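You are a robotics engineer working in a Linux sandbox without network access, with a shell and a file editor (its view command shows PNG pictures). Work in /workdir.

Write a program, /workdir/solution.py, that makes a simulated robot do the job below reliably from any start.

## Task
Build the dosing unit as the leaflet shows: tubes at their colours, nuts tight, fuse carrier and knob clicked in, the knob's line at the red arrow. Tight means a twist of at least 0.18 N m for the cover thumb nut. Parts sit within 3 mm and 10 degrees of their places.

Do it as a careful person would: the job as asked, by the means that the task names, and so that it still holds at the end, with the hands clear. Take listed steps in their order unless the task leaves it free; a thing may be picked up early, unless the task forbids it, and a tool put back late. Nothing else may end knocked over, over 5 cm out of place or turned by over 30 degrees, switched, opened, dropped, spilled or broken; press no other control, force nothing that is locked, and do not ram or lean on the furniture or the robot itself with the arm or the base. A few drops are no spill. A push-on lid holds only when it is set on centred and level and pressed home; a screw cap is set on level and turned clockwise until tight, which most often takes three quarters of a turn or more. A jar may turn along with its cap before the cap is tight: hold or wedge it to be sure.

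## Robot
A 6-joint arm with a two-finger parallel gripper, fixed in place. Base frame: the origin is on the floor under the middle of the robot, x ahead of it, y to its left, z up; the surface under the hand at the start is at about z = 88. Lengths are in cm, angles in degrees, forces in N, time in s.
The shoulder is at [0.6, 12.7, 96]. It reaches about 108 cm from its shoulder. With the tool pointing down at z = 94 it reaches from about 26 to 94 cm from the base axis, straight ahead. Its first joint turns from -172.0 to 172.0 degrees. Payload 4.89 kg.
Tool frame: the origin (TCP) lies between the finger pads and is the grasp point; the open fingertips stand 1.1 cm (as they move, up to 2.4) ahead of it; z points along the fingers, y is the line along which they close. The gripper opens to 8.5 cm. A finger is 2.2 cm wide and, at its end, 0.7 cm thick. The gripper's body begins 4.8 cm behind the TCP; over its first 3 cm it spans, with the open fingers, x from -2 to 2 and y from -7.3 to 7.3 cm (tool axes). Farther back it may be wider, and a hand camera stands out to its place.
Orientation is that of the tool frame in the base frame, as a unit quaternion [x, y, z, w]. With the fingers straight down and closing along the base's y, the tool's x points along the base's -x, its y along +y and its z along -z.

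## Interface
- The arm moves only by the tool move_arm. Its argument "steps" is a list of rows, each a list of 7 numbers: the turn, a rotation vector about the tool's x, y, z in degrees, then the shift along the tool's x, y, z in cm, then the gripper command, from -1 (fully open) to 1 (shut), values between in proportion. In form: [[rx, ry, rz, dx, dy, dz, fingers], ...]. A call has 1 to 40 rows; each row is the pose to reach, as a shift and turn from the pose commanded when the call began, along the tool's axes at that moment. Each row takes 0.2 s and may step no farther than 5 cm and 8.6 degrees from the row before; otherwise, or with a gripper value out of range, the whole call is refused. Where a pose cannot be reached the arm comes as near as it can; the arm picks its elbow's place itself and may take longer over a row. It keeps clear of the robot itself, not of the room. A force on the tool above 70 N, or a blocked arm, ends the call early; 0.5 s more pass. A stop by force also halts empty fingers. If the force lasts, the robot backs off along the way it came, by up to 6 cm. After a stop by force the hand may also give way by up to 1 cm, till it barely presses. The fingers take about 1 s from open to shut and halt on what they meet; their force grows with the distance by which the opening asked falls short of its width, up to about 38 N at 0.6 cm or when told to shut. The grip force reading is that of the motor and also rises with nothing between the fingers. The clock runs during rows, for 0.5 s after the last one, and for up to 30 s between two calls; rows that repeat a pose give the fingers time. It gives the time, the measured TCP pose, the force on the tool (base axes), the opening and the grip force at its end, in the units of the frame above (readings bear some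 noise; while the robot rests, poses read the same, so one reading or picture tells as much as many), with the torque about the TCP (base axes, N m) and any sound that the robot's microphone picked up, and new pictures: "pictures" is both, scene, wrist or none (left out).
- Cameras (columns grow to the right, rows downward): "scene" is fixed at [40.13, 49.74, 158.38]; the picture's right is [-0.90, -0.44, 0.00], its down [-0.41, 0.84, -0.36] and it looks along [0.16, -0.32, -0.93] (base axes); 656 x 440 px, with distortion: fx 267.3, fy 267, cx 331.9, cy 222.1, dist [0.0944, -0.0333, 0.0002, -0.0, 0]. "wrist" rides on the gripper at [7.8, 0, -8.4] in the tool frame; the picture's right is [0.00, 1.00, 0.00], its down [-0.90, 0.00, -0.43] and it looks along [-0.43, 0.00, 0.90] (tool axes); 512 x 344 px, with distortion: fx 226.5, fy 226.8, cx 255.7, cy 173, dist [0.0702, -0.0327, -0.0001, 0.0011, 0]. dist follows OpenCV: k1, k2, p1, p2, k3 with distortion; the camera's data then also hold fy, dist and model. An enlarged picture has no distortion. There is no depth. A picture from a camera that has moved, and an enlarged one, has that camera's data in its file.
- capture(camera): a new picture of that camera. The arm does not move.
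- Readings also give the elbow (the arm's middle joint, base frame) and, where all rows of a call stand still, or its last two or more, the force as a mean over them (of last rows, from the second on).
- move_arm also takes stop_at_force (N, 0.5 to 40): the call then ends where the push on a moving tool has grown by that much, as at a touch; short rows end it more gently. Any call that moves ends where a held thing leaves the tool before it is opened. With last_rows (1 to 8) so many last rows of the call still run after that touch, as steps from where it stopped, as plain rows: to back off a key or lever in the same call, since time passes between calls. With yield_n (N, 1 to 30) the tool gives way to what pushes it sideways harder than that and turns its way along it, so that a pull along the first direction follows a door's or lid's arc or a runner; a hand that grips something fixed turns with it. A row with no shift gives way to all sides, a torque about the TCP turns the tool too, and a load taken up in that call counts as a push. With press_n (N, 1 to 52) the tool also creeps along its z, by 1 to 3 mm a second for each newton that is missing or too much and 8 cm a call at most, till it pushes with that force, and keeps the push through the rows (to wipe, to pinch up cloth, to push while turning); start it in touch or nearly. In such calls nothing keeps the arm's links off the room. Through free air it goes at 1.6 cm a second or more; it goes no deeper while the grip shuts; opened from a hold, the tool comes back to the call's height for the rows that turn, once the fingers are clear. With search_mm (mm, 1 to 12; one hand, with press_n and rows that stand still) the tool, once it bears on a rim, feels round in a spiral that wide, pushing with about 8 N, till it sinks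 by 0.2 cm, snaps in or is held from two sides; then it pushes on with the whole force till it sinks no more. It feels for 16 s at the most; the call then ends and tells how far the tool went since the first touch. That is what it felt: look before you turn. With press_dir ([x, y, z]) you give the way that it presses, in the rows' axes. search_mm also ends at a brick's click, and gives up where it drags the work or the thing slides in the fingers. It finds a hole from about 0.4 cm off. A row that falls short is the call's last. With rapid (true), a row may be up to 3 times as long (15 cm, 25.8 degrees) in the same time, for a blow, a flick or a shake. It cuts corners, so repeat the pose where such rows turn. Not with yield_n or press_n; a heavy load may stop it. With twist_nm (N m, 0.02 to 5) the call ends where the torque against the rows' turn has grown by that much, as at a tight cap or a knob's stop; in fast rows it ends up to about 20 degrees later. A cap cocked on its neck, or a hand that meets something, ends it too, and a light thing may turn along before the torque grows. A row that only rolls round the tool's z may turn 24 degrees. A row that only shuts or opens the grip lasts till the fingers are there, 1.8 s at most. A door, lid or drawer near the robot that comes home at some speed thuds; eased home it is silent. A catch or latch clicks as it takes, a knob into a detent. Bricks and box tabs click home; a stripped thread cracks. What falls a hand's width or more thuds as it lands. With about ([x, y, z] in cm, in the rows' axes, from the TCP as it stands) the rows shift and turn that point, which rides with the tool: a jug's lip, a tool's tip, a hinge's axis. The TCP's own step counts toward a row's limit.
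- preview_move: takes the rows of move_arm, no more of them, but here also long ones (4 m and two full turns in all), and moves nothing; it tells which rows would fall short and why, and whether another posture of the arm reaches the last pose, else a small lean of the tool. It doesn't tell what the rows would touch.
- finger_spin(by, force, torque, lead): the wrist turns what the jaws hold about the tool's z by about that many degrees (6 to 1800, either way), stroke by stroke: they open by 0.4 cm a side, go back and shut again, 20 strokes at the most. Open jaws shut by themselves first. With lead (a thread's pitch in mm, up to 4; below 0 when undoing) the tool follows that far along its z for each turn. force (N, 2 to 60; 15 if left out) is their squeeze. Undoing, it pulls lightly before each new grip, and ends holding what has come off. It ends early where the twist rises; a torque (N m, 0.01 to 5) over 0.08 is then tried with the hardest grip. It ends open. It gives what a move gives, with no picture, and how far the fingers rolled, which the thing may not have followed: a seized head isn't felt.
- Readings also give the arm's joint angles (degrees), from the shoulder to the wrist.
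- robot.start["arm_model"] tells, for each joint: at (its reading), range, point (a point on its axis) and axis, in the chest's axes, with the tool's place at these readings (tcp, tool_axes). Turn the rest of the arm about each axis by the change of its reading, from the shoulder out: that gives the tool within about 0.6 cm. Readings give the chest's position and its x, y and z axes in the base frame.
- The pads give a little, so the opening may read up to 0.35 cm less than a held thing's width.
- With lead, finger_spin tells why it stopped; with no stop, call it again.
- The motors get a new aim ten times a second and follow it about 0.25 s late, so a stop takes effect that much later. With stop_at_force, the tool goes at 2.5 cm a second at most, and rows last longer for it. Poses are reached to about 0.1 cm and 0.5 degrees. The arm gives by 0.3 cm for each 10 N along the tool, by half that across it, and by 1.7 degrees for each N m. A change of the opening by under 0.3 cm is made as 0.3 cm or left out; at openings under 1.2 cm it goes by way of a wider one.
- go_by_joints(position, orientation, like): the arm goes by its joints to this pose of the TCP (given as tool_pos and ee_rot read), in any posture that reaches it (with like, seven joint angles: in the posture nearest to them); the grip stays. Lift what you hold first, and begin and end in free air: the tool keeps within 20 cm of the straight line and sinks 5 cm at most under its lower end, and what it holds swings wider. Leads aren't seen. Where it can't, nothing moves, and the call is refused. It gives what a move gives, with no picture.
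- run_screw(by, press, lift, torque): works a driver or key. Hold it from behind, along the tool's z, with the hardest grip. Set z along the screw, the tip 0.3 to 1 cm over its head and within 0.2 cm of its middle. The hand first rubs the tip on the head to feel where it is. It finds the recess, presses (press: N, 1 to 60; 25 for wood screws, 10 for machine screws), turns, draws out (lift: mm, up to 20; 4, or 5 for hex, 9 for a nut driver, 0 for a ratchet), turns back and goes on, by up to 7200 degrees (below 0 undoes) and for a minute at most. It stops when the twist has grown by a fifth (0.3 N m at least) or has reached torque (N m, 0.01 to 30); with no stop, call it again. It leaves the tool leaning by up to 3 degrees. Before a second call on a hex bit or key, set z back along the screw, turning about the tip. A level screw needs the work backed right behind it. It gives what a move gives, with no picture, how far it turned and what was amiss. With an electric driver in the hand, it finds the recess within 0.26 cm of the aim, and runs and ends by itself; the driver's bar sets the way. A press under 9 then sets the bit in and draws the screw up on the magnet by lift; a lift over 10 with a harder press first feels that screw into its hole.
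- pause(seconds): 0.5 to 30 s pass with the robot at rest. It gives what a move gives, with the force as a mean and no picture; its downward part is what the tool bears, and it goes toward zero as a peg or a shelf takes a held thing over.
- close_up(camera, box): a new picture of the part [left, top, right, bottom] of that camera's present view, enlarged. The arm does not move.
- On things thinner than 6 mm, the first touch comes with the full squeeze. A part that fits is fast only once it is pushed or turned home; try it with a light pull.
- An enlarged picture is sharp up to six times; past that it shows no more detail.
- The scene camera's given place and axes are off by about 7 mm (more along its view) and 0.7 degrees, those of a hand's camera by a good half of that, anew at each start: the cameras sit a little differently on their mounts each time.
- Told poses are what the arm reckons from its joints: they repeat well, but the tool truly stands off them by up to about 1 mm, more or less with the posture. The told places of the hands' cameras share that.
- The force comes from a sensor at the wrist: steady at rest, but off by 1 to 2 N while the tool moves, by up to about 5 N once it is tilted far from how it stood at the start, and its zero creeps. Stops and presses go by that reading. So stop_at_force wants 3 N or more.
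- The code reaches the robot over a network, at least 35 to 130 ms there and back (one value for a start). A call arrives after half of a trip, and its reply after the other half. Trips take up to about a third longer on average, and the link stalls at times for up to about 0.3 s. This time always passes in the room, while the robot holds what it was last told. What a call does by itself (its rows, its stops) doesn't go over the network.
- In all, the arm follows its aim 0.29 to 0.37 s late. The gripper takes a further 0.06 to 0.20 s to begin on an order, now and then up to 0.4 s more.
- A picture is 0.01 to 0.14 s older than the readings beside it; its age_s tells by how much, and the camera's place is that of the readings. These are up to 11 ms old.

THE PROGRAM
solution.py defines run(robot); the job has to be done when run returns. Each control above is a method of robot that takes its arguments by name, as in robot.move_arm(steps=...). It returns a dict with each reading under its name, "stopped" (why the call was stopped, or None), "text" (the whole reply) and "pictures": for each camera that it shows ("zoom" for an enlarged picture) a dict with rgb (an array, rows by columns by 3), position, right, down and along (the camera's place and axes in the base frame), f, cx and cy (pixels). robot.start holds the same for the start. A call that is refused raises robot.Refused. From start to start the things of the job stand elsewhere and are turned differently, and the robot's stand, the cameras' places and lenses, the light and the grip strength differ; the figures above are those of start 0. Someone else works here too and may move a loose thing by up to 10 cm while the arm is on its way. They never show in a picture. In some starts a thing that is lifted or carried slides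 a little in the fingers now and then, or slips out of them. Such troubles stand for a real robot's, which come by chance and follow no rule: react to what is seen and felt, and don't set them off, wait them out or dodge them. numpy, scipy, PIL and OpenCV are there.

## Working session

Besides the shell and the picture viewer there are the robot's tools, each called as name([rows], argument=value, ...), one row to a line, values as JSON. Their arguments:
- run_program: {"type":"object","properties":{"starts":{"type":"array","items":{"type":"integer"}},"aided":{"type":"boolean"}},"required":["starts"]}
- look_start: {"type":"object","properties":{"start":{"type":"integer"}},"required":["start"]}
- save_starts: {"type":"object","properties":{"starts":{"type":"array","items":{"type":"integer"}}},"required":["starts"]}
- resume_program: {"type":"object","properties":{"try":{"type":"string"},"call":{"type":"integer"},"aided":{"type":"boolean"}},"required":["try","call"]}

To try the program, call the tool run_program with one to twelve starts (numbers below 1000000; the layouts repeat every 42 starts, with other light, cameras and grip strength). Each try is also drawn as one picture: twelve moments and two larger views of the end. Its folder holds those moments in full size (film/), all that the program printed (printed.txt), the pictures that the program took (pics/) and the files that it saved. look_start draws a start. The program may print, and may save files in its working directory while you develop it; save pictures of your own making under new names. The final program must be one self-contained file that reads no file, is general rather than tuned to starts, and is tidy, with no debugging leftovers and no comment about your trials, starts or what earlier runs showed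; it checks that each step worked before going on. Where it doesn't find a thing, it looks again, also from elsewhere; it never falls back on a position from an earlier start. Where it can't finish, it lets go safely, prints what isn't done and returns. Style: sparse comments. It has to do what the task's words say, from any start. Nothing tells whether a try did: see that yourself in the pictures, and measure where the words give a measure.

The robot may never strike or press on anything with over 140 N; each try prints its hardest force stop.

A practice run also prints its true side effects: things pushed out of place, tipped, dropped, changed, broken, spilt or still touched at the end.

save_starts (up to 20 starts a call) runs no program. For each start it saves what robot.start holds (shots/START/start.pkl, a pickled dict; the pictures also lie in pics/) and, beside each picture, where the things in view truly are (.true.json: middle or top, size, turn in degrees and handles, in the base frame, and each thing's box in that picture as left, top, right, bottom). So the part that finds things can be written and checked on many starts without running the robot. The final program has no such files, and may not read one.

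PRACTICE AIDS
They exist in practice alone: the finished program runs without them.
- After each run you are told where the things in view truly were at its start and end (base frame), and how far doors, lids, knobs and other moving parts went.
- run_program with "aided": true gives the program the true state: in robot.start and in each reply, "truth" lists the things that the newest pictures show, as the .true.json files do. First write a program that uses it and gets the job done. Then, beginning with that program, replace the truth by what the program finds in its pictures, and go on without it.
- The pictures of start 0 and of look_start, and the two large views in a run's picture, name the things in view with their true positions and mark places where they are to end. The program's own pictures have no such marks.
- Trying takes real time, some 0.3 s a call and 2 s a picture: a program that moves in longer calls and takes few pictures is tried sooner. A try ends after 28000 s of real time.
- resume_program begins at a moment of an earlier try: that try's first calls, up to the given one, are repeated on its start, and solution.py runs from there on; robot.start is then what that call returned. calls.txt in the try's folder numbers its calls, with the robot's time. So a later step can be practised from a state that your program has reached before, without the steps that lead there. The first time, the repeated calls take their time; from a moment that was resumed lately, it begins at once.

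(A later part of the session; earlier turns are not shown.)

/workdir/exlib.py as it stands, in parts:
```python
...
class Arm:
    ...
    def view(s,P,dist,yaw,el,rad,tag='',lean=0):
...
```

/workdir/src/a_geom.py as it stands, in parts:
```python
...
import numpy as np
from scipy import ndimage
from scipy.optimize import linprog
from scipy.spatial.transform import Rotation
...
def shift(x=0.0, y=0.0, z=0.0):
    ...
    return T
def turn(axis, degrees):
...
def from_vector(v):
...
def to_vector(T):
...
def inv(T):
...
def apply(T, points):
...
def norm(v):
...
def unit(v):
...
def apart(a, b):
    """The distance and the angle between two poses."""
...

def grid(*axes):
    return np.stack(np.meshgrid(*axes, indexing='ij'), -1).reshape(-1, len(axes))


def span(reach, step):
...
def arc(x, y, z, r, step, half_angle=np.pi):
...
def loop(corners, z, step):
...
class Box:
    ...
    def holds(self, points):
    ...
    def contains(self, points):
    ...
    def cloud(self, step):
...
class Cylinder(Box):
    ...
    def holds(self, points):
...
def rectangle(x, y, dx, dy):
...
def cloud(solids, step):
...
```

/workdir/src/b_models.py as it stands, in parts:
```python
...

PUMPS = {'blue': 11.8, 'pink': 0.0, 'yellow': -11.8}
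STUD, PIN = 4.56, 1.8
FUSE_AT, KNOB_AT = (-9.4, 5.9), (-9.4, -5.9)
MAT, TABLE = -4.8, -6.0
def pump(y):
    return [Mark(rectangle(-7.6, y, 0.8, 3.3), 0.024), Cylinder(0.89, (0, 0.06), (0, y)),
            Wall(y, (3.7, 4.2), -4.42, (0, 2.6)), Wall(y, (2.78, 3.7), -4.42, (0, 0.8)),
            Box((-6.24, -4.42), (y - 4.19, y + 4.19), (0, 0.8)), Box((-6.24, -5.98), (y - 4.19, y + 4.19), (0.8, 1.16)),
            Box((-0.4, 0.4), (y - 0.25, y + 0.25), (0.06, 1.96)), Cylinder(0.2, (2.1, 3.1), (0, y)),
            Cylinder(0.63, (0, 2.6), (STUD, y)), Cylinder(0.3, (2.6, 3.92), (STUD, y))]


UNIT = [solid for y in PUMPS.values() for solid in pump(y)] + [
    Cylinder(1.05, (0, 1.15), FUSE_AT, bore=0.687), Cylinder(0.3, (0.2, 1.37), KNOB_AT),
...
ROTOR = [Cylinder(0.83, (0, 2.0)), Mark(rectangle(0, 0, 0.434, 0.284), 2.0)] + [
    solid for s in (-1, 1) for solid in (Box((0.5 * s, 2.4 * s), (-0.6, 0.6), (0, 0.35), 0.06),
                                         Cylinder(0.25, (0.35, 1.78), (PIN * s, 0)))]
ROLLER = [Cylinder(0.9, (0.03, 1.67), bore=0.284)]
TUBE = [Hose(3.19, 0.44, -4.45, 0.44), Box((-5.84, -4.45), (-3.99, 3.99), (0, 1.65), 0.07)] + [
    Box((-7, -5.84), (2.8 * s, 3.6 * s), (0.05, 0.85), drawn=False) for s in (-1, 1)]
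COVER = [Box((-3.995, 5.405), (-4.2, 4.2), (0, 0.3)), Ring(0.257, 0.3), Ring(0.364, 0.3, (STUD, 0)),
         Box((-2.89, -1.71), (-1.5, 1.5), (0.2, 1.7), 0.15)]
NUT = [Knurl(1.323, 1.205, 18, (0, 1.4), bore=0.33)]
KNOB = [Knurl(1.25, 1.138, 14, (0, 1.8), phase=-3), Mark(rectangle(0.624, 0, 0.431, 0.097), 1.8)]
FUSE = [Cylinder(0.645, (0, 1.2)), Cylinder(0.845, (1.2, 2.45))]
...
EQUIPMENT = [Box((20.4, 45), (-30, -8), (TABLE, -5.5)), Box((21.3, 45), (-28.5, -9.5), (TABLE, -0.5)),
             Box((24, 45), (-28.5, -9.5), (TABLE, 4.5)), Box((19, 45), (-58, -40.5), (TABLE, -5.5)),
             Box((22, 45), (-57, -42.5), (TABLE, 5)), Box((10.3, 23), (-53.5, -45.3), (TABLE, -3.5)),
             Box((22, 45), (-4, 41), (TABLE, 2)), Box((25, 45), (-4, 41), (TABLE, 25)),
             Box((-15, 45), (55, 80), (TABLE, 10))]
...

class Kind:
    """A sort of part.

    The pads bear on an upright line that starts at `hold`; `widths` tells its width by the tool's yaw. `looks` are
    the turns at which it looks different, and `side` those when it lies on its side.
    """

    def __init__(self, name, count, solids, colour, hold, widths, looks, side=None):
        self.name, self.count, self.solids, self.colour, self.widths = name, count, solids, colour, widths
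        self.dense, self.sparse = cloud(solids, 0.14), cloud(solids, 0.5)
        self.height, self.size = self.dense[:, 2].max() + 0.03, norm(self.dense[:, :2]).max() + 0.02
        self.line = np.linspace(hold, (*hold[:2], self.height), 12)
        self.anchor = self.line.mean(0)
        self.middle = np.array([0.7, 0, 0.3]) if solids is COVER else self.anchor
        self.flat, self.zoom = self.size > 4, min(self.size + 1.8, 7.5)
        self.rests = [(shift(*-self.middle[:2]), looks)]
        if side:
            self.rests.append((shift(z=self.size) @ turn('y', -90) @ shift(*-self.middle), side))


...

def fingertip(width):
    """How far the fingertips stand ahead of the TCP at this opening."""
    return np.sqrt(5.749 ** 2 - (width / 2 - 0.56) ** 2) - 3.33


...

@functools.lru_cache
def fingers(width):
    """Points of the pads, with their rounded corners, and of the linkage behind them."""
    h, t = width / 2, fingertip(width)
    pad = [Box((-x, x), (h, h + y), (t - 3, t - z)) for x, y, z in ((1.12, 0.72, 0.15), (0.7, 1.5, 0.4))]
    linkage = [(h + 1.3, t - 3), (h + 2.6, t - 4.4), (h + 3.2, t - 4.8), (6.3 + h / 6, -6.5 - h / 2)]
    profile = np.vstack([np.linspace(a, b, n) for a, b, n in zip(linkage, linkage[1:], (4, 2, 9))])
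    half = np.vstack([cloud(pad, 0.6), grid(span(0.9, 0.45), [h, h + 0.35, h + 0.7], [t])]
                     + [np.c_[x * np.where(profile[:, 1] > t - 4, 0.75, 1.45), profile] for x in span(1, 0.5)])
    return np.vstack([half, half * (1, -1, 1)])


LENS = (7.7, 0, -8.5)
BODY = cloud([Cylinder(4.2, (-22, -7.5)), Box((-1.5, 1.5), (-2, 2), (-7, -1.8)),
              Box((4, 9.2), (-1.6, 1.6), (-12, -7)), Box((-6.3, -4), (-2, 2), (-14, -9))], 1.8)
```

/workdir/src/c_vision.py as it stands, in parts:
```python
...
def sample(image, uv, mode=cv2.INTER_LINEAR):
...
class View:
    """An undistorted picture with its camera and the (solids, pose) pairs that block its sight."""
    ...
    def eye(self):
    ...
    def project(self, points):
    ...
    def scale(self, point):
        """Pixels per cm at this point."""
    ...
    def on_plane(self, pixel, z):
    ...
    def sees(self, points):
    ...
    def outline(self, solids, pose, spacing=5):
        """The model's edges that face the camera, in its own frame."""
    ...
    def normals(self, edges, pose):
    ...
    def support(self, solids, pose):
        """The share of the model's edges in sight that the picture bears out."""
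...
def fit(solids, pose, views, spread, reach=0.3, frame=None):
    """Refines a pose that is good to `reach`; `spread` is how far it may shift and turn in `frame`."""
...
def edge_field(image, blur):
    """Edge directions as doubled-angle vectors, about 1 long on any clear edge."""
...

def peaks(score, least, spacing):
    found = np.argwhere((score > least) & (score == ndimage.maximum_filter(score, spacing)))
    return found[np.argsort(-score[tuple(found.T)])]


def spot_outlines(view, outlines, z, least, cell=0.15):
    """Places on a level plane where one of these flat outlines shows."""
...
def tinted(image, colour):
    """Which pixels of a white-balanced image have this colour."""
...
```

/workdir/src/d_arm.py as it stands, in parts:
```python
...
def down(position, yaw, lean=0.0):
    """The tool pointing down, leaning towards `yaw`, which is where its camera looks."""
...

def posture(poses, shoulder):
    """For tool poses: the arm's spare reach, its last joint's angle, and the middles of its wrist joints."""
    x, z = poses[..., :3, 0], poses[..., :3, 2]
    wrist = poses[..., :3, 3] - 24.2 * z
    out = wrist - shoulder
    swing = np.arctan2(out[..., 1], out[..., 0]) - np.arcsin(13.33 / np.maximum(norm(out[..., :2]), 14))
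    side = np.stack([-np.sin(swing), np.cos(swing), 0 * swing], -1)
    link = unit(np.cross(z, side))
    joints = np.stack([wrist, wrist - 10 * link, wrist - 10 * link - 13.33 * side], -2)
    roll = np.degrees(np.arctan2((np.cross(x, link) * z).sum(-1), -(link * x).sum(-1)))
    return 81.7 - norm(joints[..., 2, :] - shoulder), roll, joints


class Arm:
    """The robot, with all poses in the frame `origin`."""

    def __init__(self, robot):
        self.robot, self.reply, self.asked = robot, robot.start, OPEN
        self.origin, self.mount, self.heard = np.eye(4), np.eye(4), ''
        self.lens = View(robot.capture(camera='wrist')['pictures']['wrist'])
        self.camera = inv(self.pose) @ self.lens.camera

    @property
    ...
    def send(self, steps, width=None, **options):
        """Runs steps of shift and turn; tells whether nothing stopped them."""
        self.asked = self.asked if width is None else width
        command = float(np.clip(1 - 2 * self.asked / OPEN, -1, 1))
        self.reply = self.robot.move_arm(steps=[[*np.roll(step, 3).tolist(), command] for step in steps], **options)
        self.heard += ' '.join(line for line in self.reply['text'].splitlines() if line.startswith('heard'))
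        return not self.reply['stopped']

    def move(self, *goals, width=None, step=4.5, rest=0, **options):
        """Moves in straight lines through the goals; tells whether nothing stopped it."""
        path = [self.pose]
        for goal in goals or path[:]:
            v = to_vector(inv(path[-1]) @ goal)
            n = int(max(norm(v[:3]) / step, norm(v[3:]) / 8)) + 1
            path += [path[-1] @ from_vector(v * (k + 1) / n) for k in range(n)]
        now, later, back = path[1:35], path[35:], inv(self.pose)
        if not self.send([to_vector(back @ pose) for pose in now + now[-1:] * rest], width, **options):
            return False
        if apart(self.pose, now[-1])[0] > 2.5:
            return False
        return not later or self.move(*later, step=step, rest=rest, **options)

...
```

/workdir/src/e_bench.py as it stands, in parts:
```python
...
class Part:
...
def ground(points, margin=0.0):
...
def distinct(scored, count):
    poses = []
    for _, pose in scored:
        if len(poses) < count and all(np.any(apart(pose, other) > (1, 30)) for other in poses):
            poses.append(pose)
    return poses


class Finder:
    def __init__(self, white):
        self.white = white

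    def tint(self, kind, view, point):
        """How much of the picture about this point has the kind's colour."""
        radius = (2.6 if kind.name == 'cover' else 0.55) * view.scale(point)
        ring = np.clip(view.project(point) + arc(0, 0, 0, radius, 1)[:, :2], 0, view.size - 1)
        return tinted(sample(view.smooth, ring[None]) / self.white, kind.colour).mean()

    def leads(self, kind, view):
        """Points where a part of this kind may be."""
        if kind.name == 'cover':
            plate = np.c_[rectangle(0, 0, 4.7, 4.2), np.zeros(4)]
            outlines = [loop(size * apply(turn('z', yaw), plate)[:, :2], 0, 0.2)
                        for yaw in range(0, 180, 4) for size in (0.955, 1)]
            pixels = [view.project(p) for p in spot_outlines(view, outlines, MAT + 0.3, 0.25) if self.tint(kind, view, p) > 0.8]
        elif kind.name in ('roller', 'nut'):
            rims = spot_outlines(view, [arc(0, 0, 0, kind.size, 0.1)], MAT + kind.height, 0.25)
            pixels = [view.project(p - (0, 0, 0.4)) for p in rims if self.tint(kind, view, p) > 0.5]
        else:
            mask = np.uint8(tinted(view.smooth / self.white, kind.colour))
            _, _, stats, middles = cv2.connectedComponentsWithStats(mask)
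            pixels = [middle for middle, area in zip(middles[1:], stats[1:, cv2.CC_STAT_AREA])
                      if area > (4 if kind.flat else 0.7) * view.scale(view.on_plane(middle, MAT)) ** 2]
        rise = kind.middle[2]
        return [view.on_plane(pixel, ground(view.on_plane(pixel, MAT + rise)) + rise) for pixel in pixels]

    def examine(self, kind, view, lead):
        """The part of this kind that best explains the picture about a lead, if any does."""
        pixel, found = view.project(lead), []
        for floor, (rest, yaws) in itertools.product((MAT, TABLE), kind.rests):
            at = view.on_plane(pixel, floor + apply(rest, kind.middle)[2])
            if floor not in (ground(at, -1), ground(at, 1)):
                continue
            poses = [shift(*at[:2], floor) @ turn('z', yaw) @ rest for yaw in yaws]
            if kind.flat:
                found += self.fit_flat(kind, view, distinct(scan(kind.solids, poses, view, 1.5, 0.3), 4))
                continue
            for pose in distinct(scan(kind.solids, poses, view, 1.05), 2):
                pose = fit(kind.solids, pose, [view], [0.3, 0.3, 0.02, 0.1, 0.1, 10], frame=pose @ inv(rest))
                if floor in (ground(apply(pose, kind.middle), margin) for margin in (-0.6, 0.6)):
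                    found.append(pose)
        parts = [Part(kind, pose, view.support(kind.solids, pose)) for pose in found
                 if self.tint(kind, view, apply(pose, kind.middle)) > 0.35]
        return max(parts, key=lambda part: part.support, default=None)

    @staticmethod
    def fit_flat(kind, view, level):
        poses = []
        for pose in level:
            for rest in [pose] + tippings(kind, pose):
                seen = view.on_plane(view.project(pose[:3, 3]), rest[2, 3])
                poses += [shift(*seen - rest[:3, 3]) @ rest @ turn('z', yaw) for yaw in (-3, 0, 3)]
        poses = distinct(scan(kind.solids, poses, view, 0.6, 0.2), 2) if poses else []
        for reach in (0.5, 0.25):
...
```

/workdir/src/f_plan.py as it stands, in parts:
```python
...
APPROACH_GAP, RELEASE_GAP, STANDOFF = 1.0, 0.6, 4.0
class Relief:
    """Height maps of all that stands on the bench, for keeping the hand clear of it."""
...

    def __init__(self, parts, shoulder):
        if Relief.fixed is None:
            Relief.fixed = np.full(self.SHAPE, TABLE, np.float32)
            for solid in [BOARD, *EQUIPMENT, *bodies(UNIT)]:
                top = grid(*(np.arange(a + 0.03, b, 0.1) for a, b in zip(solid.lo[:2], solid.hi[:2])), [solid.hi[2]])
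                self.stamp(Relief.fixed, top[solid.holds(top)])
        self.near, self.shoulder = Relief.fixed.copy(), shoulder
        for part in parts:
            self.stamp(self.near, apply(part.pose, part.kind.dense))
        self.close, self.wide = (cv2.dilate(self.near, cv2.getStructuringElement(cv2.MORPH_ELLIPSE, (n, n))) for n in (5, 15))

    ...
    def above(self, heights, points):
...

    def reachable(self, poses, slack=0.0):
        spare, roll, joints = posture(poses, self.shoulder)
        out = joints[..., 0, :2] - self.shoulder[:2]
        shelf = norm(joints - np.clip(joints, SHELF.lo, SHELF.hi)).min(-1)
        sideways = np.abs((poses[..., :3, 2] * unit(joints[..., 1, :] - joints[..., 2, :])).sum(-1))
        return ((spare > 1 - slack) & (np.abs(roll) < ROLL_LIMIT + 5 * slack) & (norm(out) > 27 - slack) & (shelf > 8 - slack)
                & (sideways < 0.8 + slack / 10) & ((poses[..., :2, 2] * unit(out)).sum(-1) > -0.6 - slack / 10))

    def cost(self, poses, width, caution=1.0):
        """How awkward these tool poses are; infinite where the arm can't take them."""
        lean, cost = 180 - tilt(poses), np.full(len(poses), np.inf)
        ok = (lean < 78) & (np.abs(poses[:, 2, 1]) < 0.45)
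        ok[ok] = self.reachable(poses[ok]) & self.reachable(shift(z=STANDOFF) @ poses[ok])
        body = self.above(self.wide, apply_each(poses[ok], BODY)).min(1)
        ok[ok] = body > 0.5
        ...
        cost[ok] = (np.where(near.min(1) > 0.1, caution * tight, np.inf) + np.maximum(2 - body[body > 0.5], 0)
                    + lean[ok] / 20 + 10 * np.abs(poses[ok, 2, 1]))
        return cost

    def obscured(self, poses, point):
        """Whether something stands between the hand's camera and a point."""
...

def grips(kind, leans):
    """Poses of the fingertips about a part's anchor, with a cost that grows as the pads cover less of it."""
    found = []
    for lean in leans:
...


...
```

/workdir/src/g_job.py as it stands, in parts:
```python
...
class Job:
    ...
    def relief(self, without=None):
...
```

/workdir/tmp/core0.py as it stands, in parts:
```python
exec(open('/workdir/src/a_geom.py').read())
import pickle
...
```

View /workdir/tmp/a.png

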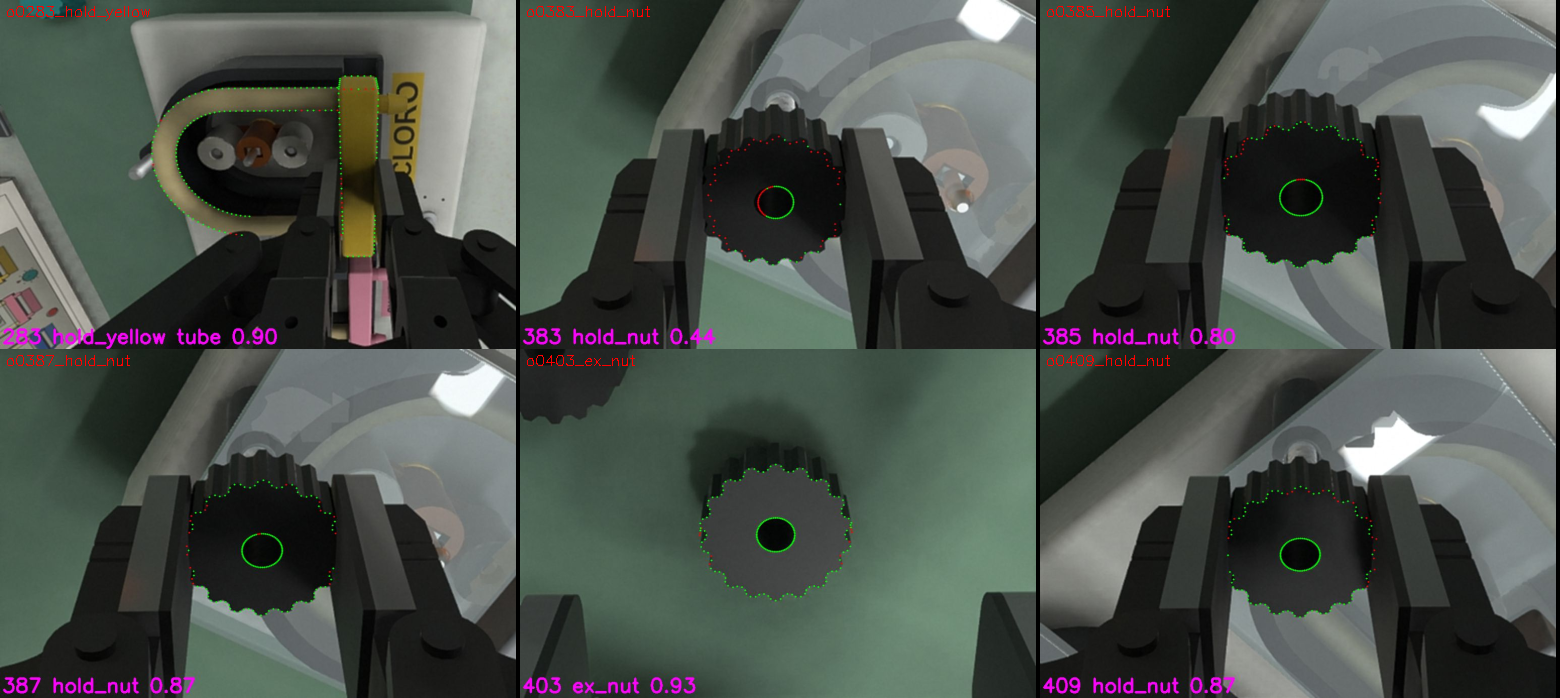

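```bash
cd /workdir && cat > seg.sh <<'E'
#!/bin/bash
# seg.sh run from to : log lines between calls
awk -v a=$2 -v b=$3 '/^  #/{n=substr($1,2)+0} n>=a && n<=b' runs/$1/log.txt | sed -e 's/the force on the tool changed by as much as was asked/F/' -e 's/ ([0-9]*s)//' -e 's/  */ /g' | cut -c1-${4:-170}
E
chmod +x seg.sh; ./seg.sh 014_start1 378 412; ./seg.sh 014_start1 279 284
```

```text
 #378 t651 steps=2 [ 15.53 -22.77 0.41] y98 l0 j-112 F[0.4, -0.3, 0.6] M0.03 w3.48 g0.2 
 #379 t652 steps=1 stop_a=8 [ 15.71 -22.76 -2.07] y97 l0 j-111 F[0.4, 0.0, 0.5] M0.04 w3.48 g0.1 
 #380 t654 steps=3 [ 15.71 -22.74 -2.05] y97 l0 j-111 F[0.4, 0.2, 0.7] M0.04 w2.48 g37.9 
 #381 t655 steps=3 [ 15.59 -22.76 1.99] y98 l0 j-112 F[0.1, -0.2, 0.0] M0.02 w2.48 g37.6 
 #382 t659 steps=16 [ 4.72 11.87 7.61] y119 l0 j-108 F[0.5, 0.0, 0.3] M0.03 w2.48 g37.9 
hold 383 nut [-0.87 -0.08 1.18 0.35 -8.33 2.56] 0.44
 #384 t662 steps=7 [ 4.77 11.46 8.83] y123 l8 j-109 F[0.5, -0.5, 0.5] M0.07 w2.48 g37.5 
hold 385 nut [ 0.64 -0.05 -0.85 0.1 6.06 -1.32] 0.8
 #386 t664 steps=7 [ 4.69 11.7 7.86] y121 l2 j-108 F[0.2, -0.7, 0.5] M0.04 w2.48 g37.8 
hold 387 nut [ 0.2 0.05 -0.21 -0.32 1.58 -0.38] 0.87
unit [-0.02 -0.03 -0. ] 0.8
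 #388 t666 steps=1 [ 4.58 11.7 7.63] y121 l1 j-109 F[0.5, -0.5, 0.7] M0.04 w2.48 g37.4 
 #389 t668 steps=8 stop_a=6 [ 4.53 11.88 6.25] y121 l1 j-109 F[-0.1, -0.4, 0.6] M0.06 w2.48 g37.3 stopped in row 7: F
lowered 0.5
 #390 t670 steps=3 [ 4.62 11.8 6.26] y121 l1 j-109 F[0.5, -0.3, 0.0] M0.05 w3.08 g0.0 
 #391 t671 steps=3 [ 4.59 11.78 10.27] y121 l1 j-109 F[-0.3, -0.5, 0.5] M0.0 w3.08 g0.2 
 #392 t673 steps=1 [ 4.59 11.79 10.26] y121 l1 j-109 F[-0.1, -0.4, 0.3] M0.0 w8.52 g0.0 
unit [-0.01 -0. -0. ] 0.56
seated 393 nut [ 0.02 0. 0.02 -0.09 0.17 -0.21] 0.86
===== nut [4.56 0. 2.9 ] call 393 real 1001 cpu 153
plan 0.2 [ 8.7 -24.07 -3.91] yaw125 lean0 tip [-0. 0. 0.35] -> [4.56 0. 2.9 ] yaw20.0 tilt0.0
 #394 t678 steps=16 [ 8.76 -24.04 1.8 ] y125 l0 j-142 F[0.4, -0.3, 0.2] M0.06 w5.52 g0.1 
examine 395 nut [ 8.7 -24.07 -3.91] ('[ 8.73 -24.09 -4.8 ] yaw5.2 tilt0.0', 0.93)
plan 0.2 [ 8.73 -24.09 -3.9 ] yaw125 lean0 tip [-0. 0. 0.35] -> [4.56 0. 2.9 ] yaw20.0 tilt0.0
 #396 t680 steps=2 [ 8.66 -24.08 0.4 ] y126 l0 j-142 F[0.6, -0.3, 0.6] M0.04 w3.52 g0.0 
 #397 t681 steps=1 stop_a=8 [ 8.72 -24.15 -2.07] y125 l0 j-142 F[0.5, -0.8, 0.4] M0.05 w3.52 g0.0 
 #398 t683 steps=3 [ 8.72 -24.15 -2.06] y125 l0 j-142 F[0.7, -0.6, 1.0] M0.04 w2.48 g37.3 
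 #399 t684 steps=3 [ 8.76 -24.05 1.96] y125 l0 j-142 F[0.5, -0.1, 0.0] M0.01 w0.0 g17.2 stopped in row 3: the held thing left the tool
MISHAP 399 it left the fingers
 #400 t686 steps=3 [ 8.76 -24.05 1.97] y125 l0 j-142 F[0.3, -0.2, -0.2] M0.0 w0.6 g0.1 
 #401 t687 steps=3 [ 8.74 -24.04 5.96] y125 l0 j-142 F[0.0, -0.2, -0.1] M0.02 w0.6 g0.1 
plan 0.2 [ 3.94 -22.8 -3.9 ] yaw117 lean0 tip [-0. 0. 0.35] -> [4.56 0. 2.9 ] yaw40.0 tilt0.0
 #402 t690 steps=7 [ 3.93 -22.75 1.93] y117 l0 j-134 F[0.4, -0.2, 0.7] M0.01 w5.48 g0.1 
examine 403 nut [ 3.94 -22.8 -3.9 ] ('[ 4. -22.79 -4.8 ] yaw17.2 tilt0.0', 0.93)
plan 0.2 [ 4. -22.79 -3.9 ] yaw117 lean0 tip [-0. 0. 0.35] -> [4.56 0. 2.9 ] yaw40.0 tilt0.0
 #404 t691 steps=2 [ 4.02 -22.83 0.46] y117 l0 j-134 F[0.2, -0.3, 0.3] M0.06 w3.48 g0.0 
 #405 t693 steps=1 stop_a=8 [ 4. -22.8 -2.08] y117 l0 j-134 F[0.1, 0.0, 0.3] M0.04 w3.48 g0.0 
 #406 t695 steps=3 [ 4. -22.81 -2.07] y117 l0 j-134 F[0.2, 0.0, 0.7] M0.03 w2.52 g38.2 
 #407 t696 steps=3 [ 4. -22.82 1.91] y117 l0 j-134 F[0.2, -0.4, 0.3] M0.03 w2.52 g37.6 
 #408 t699 steps=12 [4.63 0.03 7.57] y140 l0 j-138 F[0.4, -0.1, 0.3] M0.04 w2.52 g37.5 
hold 409 nut [ 0.01 -0.03 0. 0.12 0.22 -0.01] 0.87
unit [-0.01 -0.01 -0. ] 0.68
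 #410 t701 steps=1 [ 4.62 -0.08 7.56] y140 l0 j-138 F[0.5, -0.1, 0.0] M0.04 w2.52 g38.4 
 #411 t703 steps=8 stop_a=6 [ 4.58 -0.02 6.2 ] y140 l0 j-138 F[0.3, 0.2, 0.2] M0.04 w2.52 g37.4 stopped in row 6: F
lowered 0.57
 #412 t705 steps=3 [ 4.59 -0.03 6.2 ] y140 l0 j-138 F[0.3, 0.0, 0.2] M0.05 w3.08 g0.1 
 #279 t458 steps=1 stop_a=8 [ 3.5 37.58 -1.75] y-0 l0 j30 F[0.6, -0.1, 0.5] M0.05 w2.48 g0.0 
 #280 t460 steps=3 [ 3.5 37.58 -1.75] y-0 l1 j30 F[0.5, -0.4, 1.1] M0.04 w1.4 g38.0 
 #281 t461 steps=3 [ 3.51 37.6 2.24] y-0 l0 j30 F[-0.1, -0.2, 0.2] M0.02 w1.4 g37.6 
 #282 t465 steps=19 [ -4.97 -11.8 6.78] y90 l0 j-99 F[0.4, -0.1, 0.1] M0.05 w1.4 g37.7 
hold 283 yellow tube [ 0.04 -0.03 0.38 -0.06 0.47 -0.2 ] 0.9
 #284 t467 steps=2 [ -5.06 -11.75 6.97] y90 l1 j-99 F[0.0, 0.0, -0.3] M0.03 w1.4 g38.0 
hold 285 yellow tube [-0. -0.03 -0.04 -0.22 0.21 0.01] 0.93
unit [ 0.04 0.03 -0. ] 0.76
```

```bash
cd /workdir && cp -r src tmp/src_v1 && python3 - <<'E'
def sub(p, a, b, n=1):
    s=open(p).read(); assert a in s, (p, a[:60]); open(p,'w').write(s.replace(a,b))
def between(p, a, b, new):
    s=open(p).read(); i=s.index(a); j=s.index(b,i) if b else len(s); open(p,'w').write(s[:i]+new+s[j:])
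sub('src/a_geom.py','from scipy import ndimage\n','from scipy import ndimage, sparse\n')
sub('src/a_geom.py','''def grid(*axes):''','''def within(a, b, distance, angle):
    return np.all(apart(a, b) < (distance, angle))


def grid(*axes):''')
p='src/b_models.py'
sub(p,"PUMPS = {'blue': 11.8, 'pink': 0.0, 'yellow': -11.8}\nSTUD, PIN = 4.56, 1.8","PUMPS = (11.8, 0.0, -11.8)\nSTUD, PIN, LABEL = 4.56, 1.8, -7.6")
sub(p,"rectangle(-7.6, y,","rectangle(LABEL, y,")
sub(p,"PUMPS.values()","PUMPS")
between(p,'class Kind:','def fingertip(', '''class Hold:
    """Where the pads can bear on a part of this width: along the z of any of `frames`, over `length`."""

    def __init__(self, start, top, width, yaws, sideways=0):
        middle = shift(*start[:2], (start[2] + top) / 2)
        self.frames = np.array([middle @ turn('z', yaw) @ turn('x', sideways) for yaw in yaws])
        self.length, self.width = top - start[2], width


class Kind:
    """A sort of part.

    It is fitted with the first of its `holds`; the others serve to get it out of an awkward place. `looks` are the
    turns at which it looks different, and `side` those when it lies on its side.
    """

    def __init__(self, name, count, solids, colour, holds, looks, side=()):
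        self.name, self.count, self.solids, self.colour, self.holds, self.looks = name, count, solids, colour, holds, looks
        self.dense, self.sparse = cloud(solids, 0.14), cloud(solids, 0.5)
        self.height, self.size = self.dense[:, 2].max() + 0.03, norm(self.dense[:, :2]).max() + 0.02
        self.middle = np.array([0.7, 0, 0.3]) if solids is COVER else holds[0].frames[0, :3, 3]
        self.flat, self.zoom = self.size > 4, min(self.size + 1.8, 7.5)
        self.rests = [(shift(*-self.middle[:2]), looks)]
        if not self.flat:
            lying = turn('y', -90) @ turn('z', 90) @ shift(*-self.middle)
            self.rests.append((shift(z=0.02 - apply(lying, self.dense)[:, 2].min()) @ lying, side))


def round_holds(low, height, width, yaws):
    return [Hold((0, 0, low), height, width, yaws), Hold((0, 0, height / 2 - 0.4), height / 2 + 0.4, height, (0, 90, 180, 270), 90)]


# Colours are a hue with its tolerance, then ranges of saturation and of brightness against the unit's case.
TUBE_COLOURS = {'blue': (219, 14, (0.45, 1), (0.2, 2)), 'pink': (339, 12, (0.2, 0.6), (0.3, 2)),
                'yellow': (48, 10, (0.55, 1), (0.3, 2))}
RED = (1, 10, (0.55, 1), (0.1, 2))
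AROUND, FINELY = range(0, 360, 15), np.arange(84) * 360 / 84
TUBE_HOLDS = [Hold((-5.145, 0, 0.75), 1.65, 1.4, (-90, 90)), *(Hold((-2.4, y, 0.3), 0.6, 0.85, (0, 180)) for y in (-3.19, 3.19))]
ROTOR_HOLDS = [Hold((0, 0, 0.7), 2, 1.6, (0, 180)), Hold((0, 0, 0.7), 1.8, 4.1, (-90, 90)), Hold((0, 0, 0), 0.35, 4.8, (-90, 90)),
               Hold((0, 0, 0.6), 1.4, 2, (0, 90, 180, 270), 90), *(Hold((x, 0, 0.8), 1.8, 0.5, (0, 180)) for x in (-2.2, 2.2))]
COVER_HOLDS = [Hold((-2.3, 0, 0.7), 1.7, 1.2, (-90, 90)), Hold((-2.3, 0, 0.7), 1.7, 3, (0, 180))]
KINDS = {kind.name: kind for kind in (
    *(Kind(name + ' tube', 1, TUBE, colour, TUBE_HOLDS, FINELY) for name, colour in TUBE_COLOURS.items()),
    Kind('rotor', 3, ROTOR, (23, 9, (0.55, 1), (0.1, 2)), ROTOR_HOLDS, range(0, 180, 9)),
    Kind('knob', 1, KNOB, (184, 14, (0.45, 1), (0.1, 2)), round_holds(0.5, 1.8, 2.4, AROUND), FINELY),
    Kind('fuse', 1, FUSE, RED, round_holds(1.5, 2.45, 1.7, AROUND), [0], range(0, 360, 12)),
    Kind('cover', 3, COVER, (190, 55, (0.035, 0.21), (0.3, 2)), COVER_HOLDS, FINELY),
    Kind('nut', 3, NUT, (0, 180, (0, 0.2), (0, 0.45)), round_holds(0.4, 1.4, 2.5, range(0, 360, 20)), range(-8, 9, 4)),
    Kind('roller', 6, ROLLER, (0, 180, (0, 0.14), (0.35, 2)), round_holds(0.8, 1.67, 1.78, AROUND), [0], range(-84, 90, 12)))}


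''')
p='src/c_vision.py'
sub(p,'def peaks(score','''def scan_all_turns(kind, view, point):
    """Poses of a part that lies anyhow about a point, with their scores, best first."""
    cell, half, reach = max(norm(kind.sparse - kind.middle).max() / 20, 0.12), 32, 8
    ray = point - view.eye
    right = unit(np.cross(view.camera[:3, 1], ray))
    axes = dict(right=right, down=np.cross(unit(ray), right), along=unit(ray))
    steps = span((half + reach) * cell, cell / 3)
    plane = point + grid(steps, steps) @ [axes['down'], right]
    patch = View(dict(axes, position=view.eye, f=norm(ray) / cell, cx=0, cy=0,
                      rgb=sample(view.smooth, view.project(plane).reshape(len(steps), -1, 2))))
    seen = ndimage.minimum_filter(view.sees(plane).reshape(len(steps), -1), 9)
    field = (edge_field(patch.smooth, 1.7) * seen[..., None])[::3, ::3]
    windows = np.lib.stride_tricks.sliding_window_view(field, (2 * reach + 1,) * 2, (0, 1))
    shifted = windows.reshape(-1, (2 * reach + 1) ** 2)
    # Rolls about the line of sight and changes of distance are complex factors on the outline.
    factors, found = np.outer(np.exp(1j * np.radians(range(0, 360, 6))), [0.93, 1, 1.07, 1.15]).reshape(-1, 1), []
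    for pitch in range(6, 180, 12):
        for yaw in kind.looks[::int(len(kind.looks) / 32 / np.sin(np.radians(pitch))) + 1]:
            model = turn('y', pitch) @ turn('z', yaw) @ shift(*-kind.middle)
            pose = patch.camera @ shift(z=norm(ray)) @ model
            uv, normal = (v @ [1, 1j] for v in patch.normals(patch.outline(kind.solids, pose, 1.5), pose))
            at, values = (factors * uv).ravel(), (factors / abs(factors) * normal) ** 2 / (len(uv) + 15)
            row, column = (np.int32(np.clip(np.round(v) + half, 0, 2 * half)) for v in (at.imag, at.real))
            index = 2 * (row * (2 * half + 1) + column)[:, None] + [0, 1]
            scores = sparse.csr_matrix((np.float32(values.view(float)).ravel(), index.ravel(), np.arange(len(factors) + 1) * 2 * len(uv)),
                                       (len(factors), len(shifted))) @ shifted
            k, i, j = np.unravel_index(scores.argmax(), (len(factors), *windows.shape[3:]))
            place = shift(*np.array([(j - reach) * cell, (i - reach) * cell, norm(ray)]) / abs(factors[k]))
            found.append((scores.max(), patch.camera @ place @ turn('z', np.angle(factors[k, 0], True)) @ model))
    return sorted(found, key=lambda f: -f[0])


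def peaks(score''')
p='src/d_arm.py'
sub(p,"self.origin, self.mount, self.heard = np.eye(4), np.eye(4), ''","self.origin, self.mount, self.slack, self.heard = np.eye(4), np.eye(4), np.eye(4), ''")
sub(p,'''    """The robot, with all poses in the frame `origin`."""''','''    """The robot, with all poses in the frame `origin`; `slack` leads from the tool's measured pose to its aim."""''')
sub(p,'''        self.reply = self.robot.move_arm(''','''        aim = self.pose @ self.slack @ from_vector(steps[-1])
        self.reply = self.robot.move_arm(''')
sub(p,'''        return not self.reply['stopped']''','''        arrived = not self.reply['stopped'] and within(self.pose, aim, 0.3, 2)
        self.slack = from_vector(0.8 * arrived * to_vector(inv(self.pose) @ aim))
        return not self.reply['stopped']''')
sub(p,"path = [self.pose]\n","path = [self.pose @ self.slack]\n")
sub(p,"path[35:], inv(self.pose)","path[35:], inv(path[0])")
sub(p,"if apart(self.pose, now[-1])[0] > 2.5:","if not within(self.pose, now[-1], 2.5, 5):")
sub(p,'''def posture(poses''','''def backed(pose, distance):
    """This pose drawn back as steeply upward as the fingers allow."""
    return shift(*distance * unit((0, 0, 1) - pose[2, 1] * pose[:3, 1])) @ pose


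def posture(poses''')
p='src/e_bench.py'
sub(p,"all(np.any(apart(pose, other) > (1, 30)) for other in poses)","not any(within(pose, other, 1, 30) for other in poses)")
between(p,'    def leads(self','    def examine(','''    def leads(self, kind, view, floors, known):
        """Pixels where a part of this kind, other than the known ones, may stand on one of these floors."""
        if kind.name == 'cover':
            outlines, rise, least = [o for size in (0.955, 1) for o in rectangles(4.7 * size, 4.2 * size, 4)], 0.3, 0.8
        elif kind.name in ('roller', 'nut'):
            outlines, rise, least = [arc(0, 0, 0, kind.size, 0.1)], kind.height, 0.5
            if len(floors) > 1:
                outlines += rectangles(kind.size, kind.height / 2, 15)
        else:
            mask = np.uint8(tinted(view.smooth / self.white, kind.colour))
            for part in known:
                hull = cv2.convexHull(np.int32(np.clip(view.project(apply(part.pose, kind.sparse)), -999, 999)))
                cv2.polylines(cv2.fillConvexPoly(mask, hull, 0), [hull], True, 0, int(0.6 * view.scale(part.at)) + 1)
            _, _, stats, middles = cv2.connectedComponentsWithStats(mask)
            return [middle for middle, area in zip(middles[1:], stats[1:, cv2.CC_STAT_AREA])
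                    if area > (4 if kind.flat else 0.7) * view.scale(view.on_plane(middle, MAT)) ** 2]
        return [view.project(point + (0, 0, kind.middle[2] - rise)) for floor in floors
                for point in spot_outlines(view, outlines, floor + rise, 0.25) if self.tint(kind, view, point) > least]

''')
sub(p,'''class Finder:''','''def rectangles(dx, dy, step):
    corners = np.c_[rectangle(0, 0, dx, dy), np.zeros(4)]
    return [loop(apply(turn('z', yaw), corners)[:, :2], 0, 0.2) for yaw in range(0, 180, step)]


class Finder:''')
sub(p,'''The part of this kind that best explains the picture about a lead, if any does.''','''The part resting on the bench that best explains the picture about a lead.''')
sub(p,"if floor not in (ground(at, -1), ground(at, 1)):","if not len(yaws) or floor not in (ground(at, -1), ground(at, 1)):")
between(p,"        parts = [Part(kind, pose, view.support","    @staticmethod",'''        return self.likeliest(kind, view, found)

    def examine_anyhow(self, kind, view, lead, relief, guesses):
        """The same for a part that may lie tilted, upside down or on other things."""
        poses = guesses + distinct(scan_all_turns(kind, view, lead), 6 if kind.flat else 4)
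        for reach in (0.8, 0.5, 0.25) if kind.flat else (0.3, 0.15):
            poses = [fit(kind.solids, pose, [view], [0.5, 0.5, 0.5, 8, 8, 8], reach) for pose in poses]
        return self.likeliest(kind, view, [pose for pose in poses if relief.bears(apply(pose, kind.sparse))])

    def likeliest(self, kind, view, poses):
        parts = [Part(kind, pose, view.support(kind.solids, pose)) for pose in poses]
        parts = [part for part in parts if self.tint(kind, view, part.at) > 0.35 and not any(box.contains(part.at) for box in EQUIPMENT)]
        return max(parts, key=lambda part: part.support, default=Part(kind, np.eye(4), 0))

''')
p='src/f_plan.py'
sub(p,"def __init__(self, parts, shoulder):","def __init__(self, parts, shoulder, failed):")
sub(p,"self.near, self.shoulder = Relief.fixed.copy(), shoulder","self.near, self.shoulder, self.failed = Relief.fixed.copy(), shoulder, failed")
sub(p,"    def reachable(self","""    def bears(self, points):
        \"\"\"Whether a thing with these points is neither afloat nor sunk.\"\"\"
        return self.above(self.wide, points).min() < 1.2 and np.median(self.above(self.near, points)) > -0.3

    def behind(self, view, pixel, rise):
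        \"\"\"Where the line of sight through a pixel comes down to `rise` above the things under it.\"\"\"
        ray = np.linspace(view.on_plane(pixel, 3 + rise), view.on_plane(pixel, TABLE + rise), 91)
        return ray[np.argmax(self.above(self.near, ray) < rise + 0.01)]

    def reachable(self""")
sub(p,"ok = (lean < 78) & (np.abs(poses[:, 2, 1]) < 0.45)","ok = (lean < 78) & (np.abs(poses[:, 2, 1]) < 0.75)")
sub(p,"""                    + lean[ok] / 20 + 10 * np.abs(poses[ok, 2, 1]))
""","""                    + lean[ok] / 20 + 10 * np.abs(poses[ok, 2, 1]))
        for pose in self.failed:
            cost += 8 / (1 + (((poses - pose) * [2, 2, 2, 0.25]) ** 2).sum((1, 2)))
""")
between(p,'def grips(kind',None,'''@functools.lru_cache
def grips(kind, hold, leans):
    """Sets of tool poses on a part, each with a cost that grows as the pads cover less of it."""
    line, found = grid([0], [0], np.linspace(-0.5, 0.5, 12) * hold.length), []
    for lean in leans:
        for aside, deep in itertools.product(span(0.6 if lean else 0, 0.2), np.arange(0.1, 0.9, 0.15)):
            tips = down((0, 0, 0), 0, lean) @ shift(aside, 0, deep)
            x, _, z = apply(inv(tips), line).T
            share = np.mean((np.abs(x) < 0.95) & (z < -0.05))
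            x, y, z = apply(inv(hold.frames[0] @ tips), kind.dense).T
            if share > 0.45 and not np.any((np.abs(x) < 1.15) & (z < 0.05) & (np.abs(np.abs(y) - hold.width / 2 - 0.75) < 0.6)):
                found.append((7 * (1 - share) + 1.5 * abs(aside) + 0.3 * deep, hold.frames @ tips @ shift(z=-fingertip(hold.width))))
    return found


Plan = collections.namedtuple('Plan', 'cost part grip width goal')
NO_PLAN = Plan(np.inf, None, None, None, None)


def best_plan(relief, part, hold, leans, goals, tool):
    """The cheapest way to take a part by this hold from where it is to one of the goals."""
    goals, best = np.array(goals), NO_PLAN
    for weakness, poses in grips(part.kind, hold, leans) if len(goals) else ():
        picks = part.pose @ poses
        costs = weakness + relief.cost(picks, hold.width + APPROACH_GAP) + 0.3 * (1 - picks[:, :3, 1] @ tool[:3, 1])
        costs += 2 * relief.obscured(shift(z=STANDOFF) @ picks, (part.pose @ hold.frames[0])[:3, 3])
        for k in np.argsort(costs)[:2]:
            if costs[k] < best.cost:
                places = goals @ poses[k]
                rolls = posture(np.array([picks[k], *places]), relief.shoulder)[1]
                totals = costs[k] + relief.cost(places, hold.width + RELEASE_GAP, 0.3) + np.abs(rolls[1:] - rolls[0]) / 600
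                if totals.min() < best.cost:
                    best = Plan(totals.min(), part, poses[k], hold.width, goals[totals.argmin()])
    return best
''')
E
grep -h '^seated' runs/014*/log.txt | grep -E 'cover|tube|fuse' | cut -c8-90 | sed 's/  */ /g'; grep -h -B1 '^plan' runs/014*/log.txt | grep ^examine | awk '{print $3, $NF}' | sort | awk '{a[$1]=a[$1]" "$2} END{for(k in a) print k, substr(a[k],1,50)}'; grep -h '^hold' runs/014*/log.txt | awk '{print $3, $NF}' | sort | awk '{a[$1]=a[$1]" "$2} END{for(k in a) print "hold", k, substr(a[k],1,40)}'; tail -14 runs/014_start7/log.txt | sed -e 's/the force on the tool changed by as much as was asked/F/' -e 's/  */ /g'| cut -c1-170
```

```text
261 blue tube [-0.02 0.01 0.03 -0.17 0.1 0.11] 0.92
275 pink tube [-0.04 -0.03 0.06 -0.53 0.22 0.24] 0.89
291 yellow tube [ 0.01 0.02 0.04 -0.4 0.12 -0.03] 0.88
307 cover [-0.03 0.01 -0. 0.24 0.23 0.22] 0.73
341 cover [-0.07 0.02 0. -0.19 0.38 0.72] 0.75
375 cover [ 0.02 0.03 0. -0.32 0.13 -0.08] 0.72
505 fuse [ 0.03 -0.01 -0.01 -0.09 -0.28 0.18] 0.88
252 blue tube [ 0. 0. -0.01 -0.17 -0.02 0.09] 0.94
276 pink tube [ 0.09 -0.03 -0.03 0.07 -0.08 0.08] 0.95
292 yellow tube [ 0.06 -0.07 -0. -0. -0.14 -0.14] 0.95
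306 cover [ 0.07 0.08 -0.01 0.06 0.05 -0.4 ] 0.73
320 cover [ 0.04 -0.09 -0.03 -0.18 0.12 -0.33] 0.87
334 cover [ 0.02 0.02 -0.03 0.38 -0.09 0.24] 0.83
201 blue tube [-0.02 -0.04 -0.02 -0.75 0.26 -0.46] 0.89
215 pink tube [-0.06 -0.07 0.01 -0.31 0.21 -0.13] 0.93
234 yellow tube [-0.02 -0.11 -0.04 -0. 0.13 -0.36] 0.9
248 cover [ 0.12 -0.08 0.07 0.03 0.1 0.19] 0.75
262 cover [-0.06 -0.04 -0. -0.66 0.35 0.08] 0.71
276 cover [-0.04 -0.05 -0.08 -2.63 0.48 -0.33] 0.74
374 fuse [ 0.04 -0.01 0. 0.14 -0.22 -0.18] 0.9
rotor  0.82) 0.83) 0.85) 0.85) 0.85) 0.87) 0.88) 0.88) 0
nut  0.88) 0.9) 0.9) 0.9) 0.91) 0.91) 0.91) 0.92) 0.93
yellow  0.95) 0.97) 0.97)
pink  0.97) 0.97) 0.97)
roller  0.18) 0.82) 0.83) 0.89) 0.95) 0.95) 0.96) 0.96) 0
knob  0.88) 0.97) 0.98)
fuse  0.75) 0.88) 0.91) 0.93) 0.93) 0.93) 0.93) 0.93) 0
cover  0.7) 0.72) 0.72) 0.73) 0.75) 0.76) 0.78) 0.87) 0.
blue  0.82) 0.93) 0.96) 0.97)
hold rotor  0.74 0.75 0.75 0.75 0.77 0.78 0.8 0.81 
hold nut  0.44 0.8 0.84 0.84 0.85 0.87 0.87 0.88 
hold yellow  0.86 0.89 0.89 0.9 0.92 0.93
hold pink  0.81 0.86 0.88 0.9 0.9
hold roller  0.61 0.62 0.66 0.68 0.68 0.68 0.68 0.71
hold knob  0.7 0.81 0.93
hold fuse  0.65 0.7 0.76 0.82 0.89 0.9
hold cover  0.54 0.61 0.63 0.65 0.66 0.66 0.69 0.69
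hold blue  0.8 0.81 0.81 0.82 0.85 0.86 0.92
unit [ 0.02 -0.02 -0. ] 0.85
 #365 (7s) t632 steps=1 [-9.33 5.91 5.68] y30 l1 j-41 F[0.0, 0.3, 0.6] M0.02 w1.68 g33.8 
 #366 (9s) t634 steps=8 stop_a=6 [-9.32 5.89 4.39] y30 l1 j-41 F[0.0, 2.0, -3.2] M0.0 w1.68 g33.4 stopped in row 7: F
lowered 0.64
 #367 (13s) t636 steps=9 stop_a=18 [-9.3 5.89 4.17] y30 l1 j-41 F[0.3, 1.1, 0.3] M0.02 w1.68 g34.7 stopped in row 9: F
 #368 (4s) t638 steps=3 [-9.38 5.81 4.17] y30 l1 j-41 F[0.4, 0.3, 0.4] M0.02 w2.24 g0.0 
 #369 (1s) t639 steps=3 [-9.36 5.81 8.18] y30 l1 j-41 F[0.1, 0.3, -0.6] M-0.01 w2.24 g0.1 
 #370 (2s) t640 steps=4 [-9.4 5.92 7.32] y30 l0 j-41 F[0.3, 0.7, 0.1] M0.03 w0.0 g27.3 
 #371 (15s) t645 steps=20 stop_a=30 [-9.37 5.89 4.88] y30 l0 j-41 F[-0.9, 1.0, 2.5] M0.02 w0.0 g24.1 heard: snap | stopped in row 20: F
 #372 (3s) t646 steps=1 [-9.37 5.92 7.73] y30 l0 j-41 F[0.2, 0.2, -0.6] M0.0 w0.0 g27.6 
 #373 (2s) t648 steps=1 [-9.37 5.92 7.74] y30 l0 j-41 F[0.4, -0.1, -0.4] M0.01 w8.52 g0.1 
unit [ 0.03 -0.01 0. ] 0.92
seated 374 fuse [ 0.04 -0.01 0. 0.14 -0.22 -0.18] 0.9
END DONE 20 ['350:fuse: it is no longer there'] real 1020 cpu 102
```

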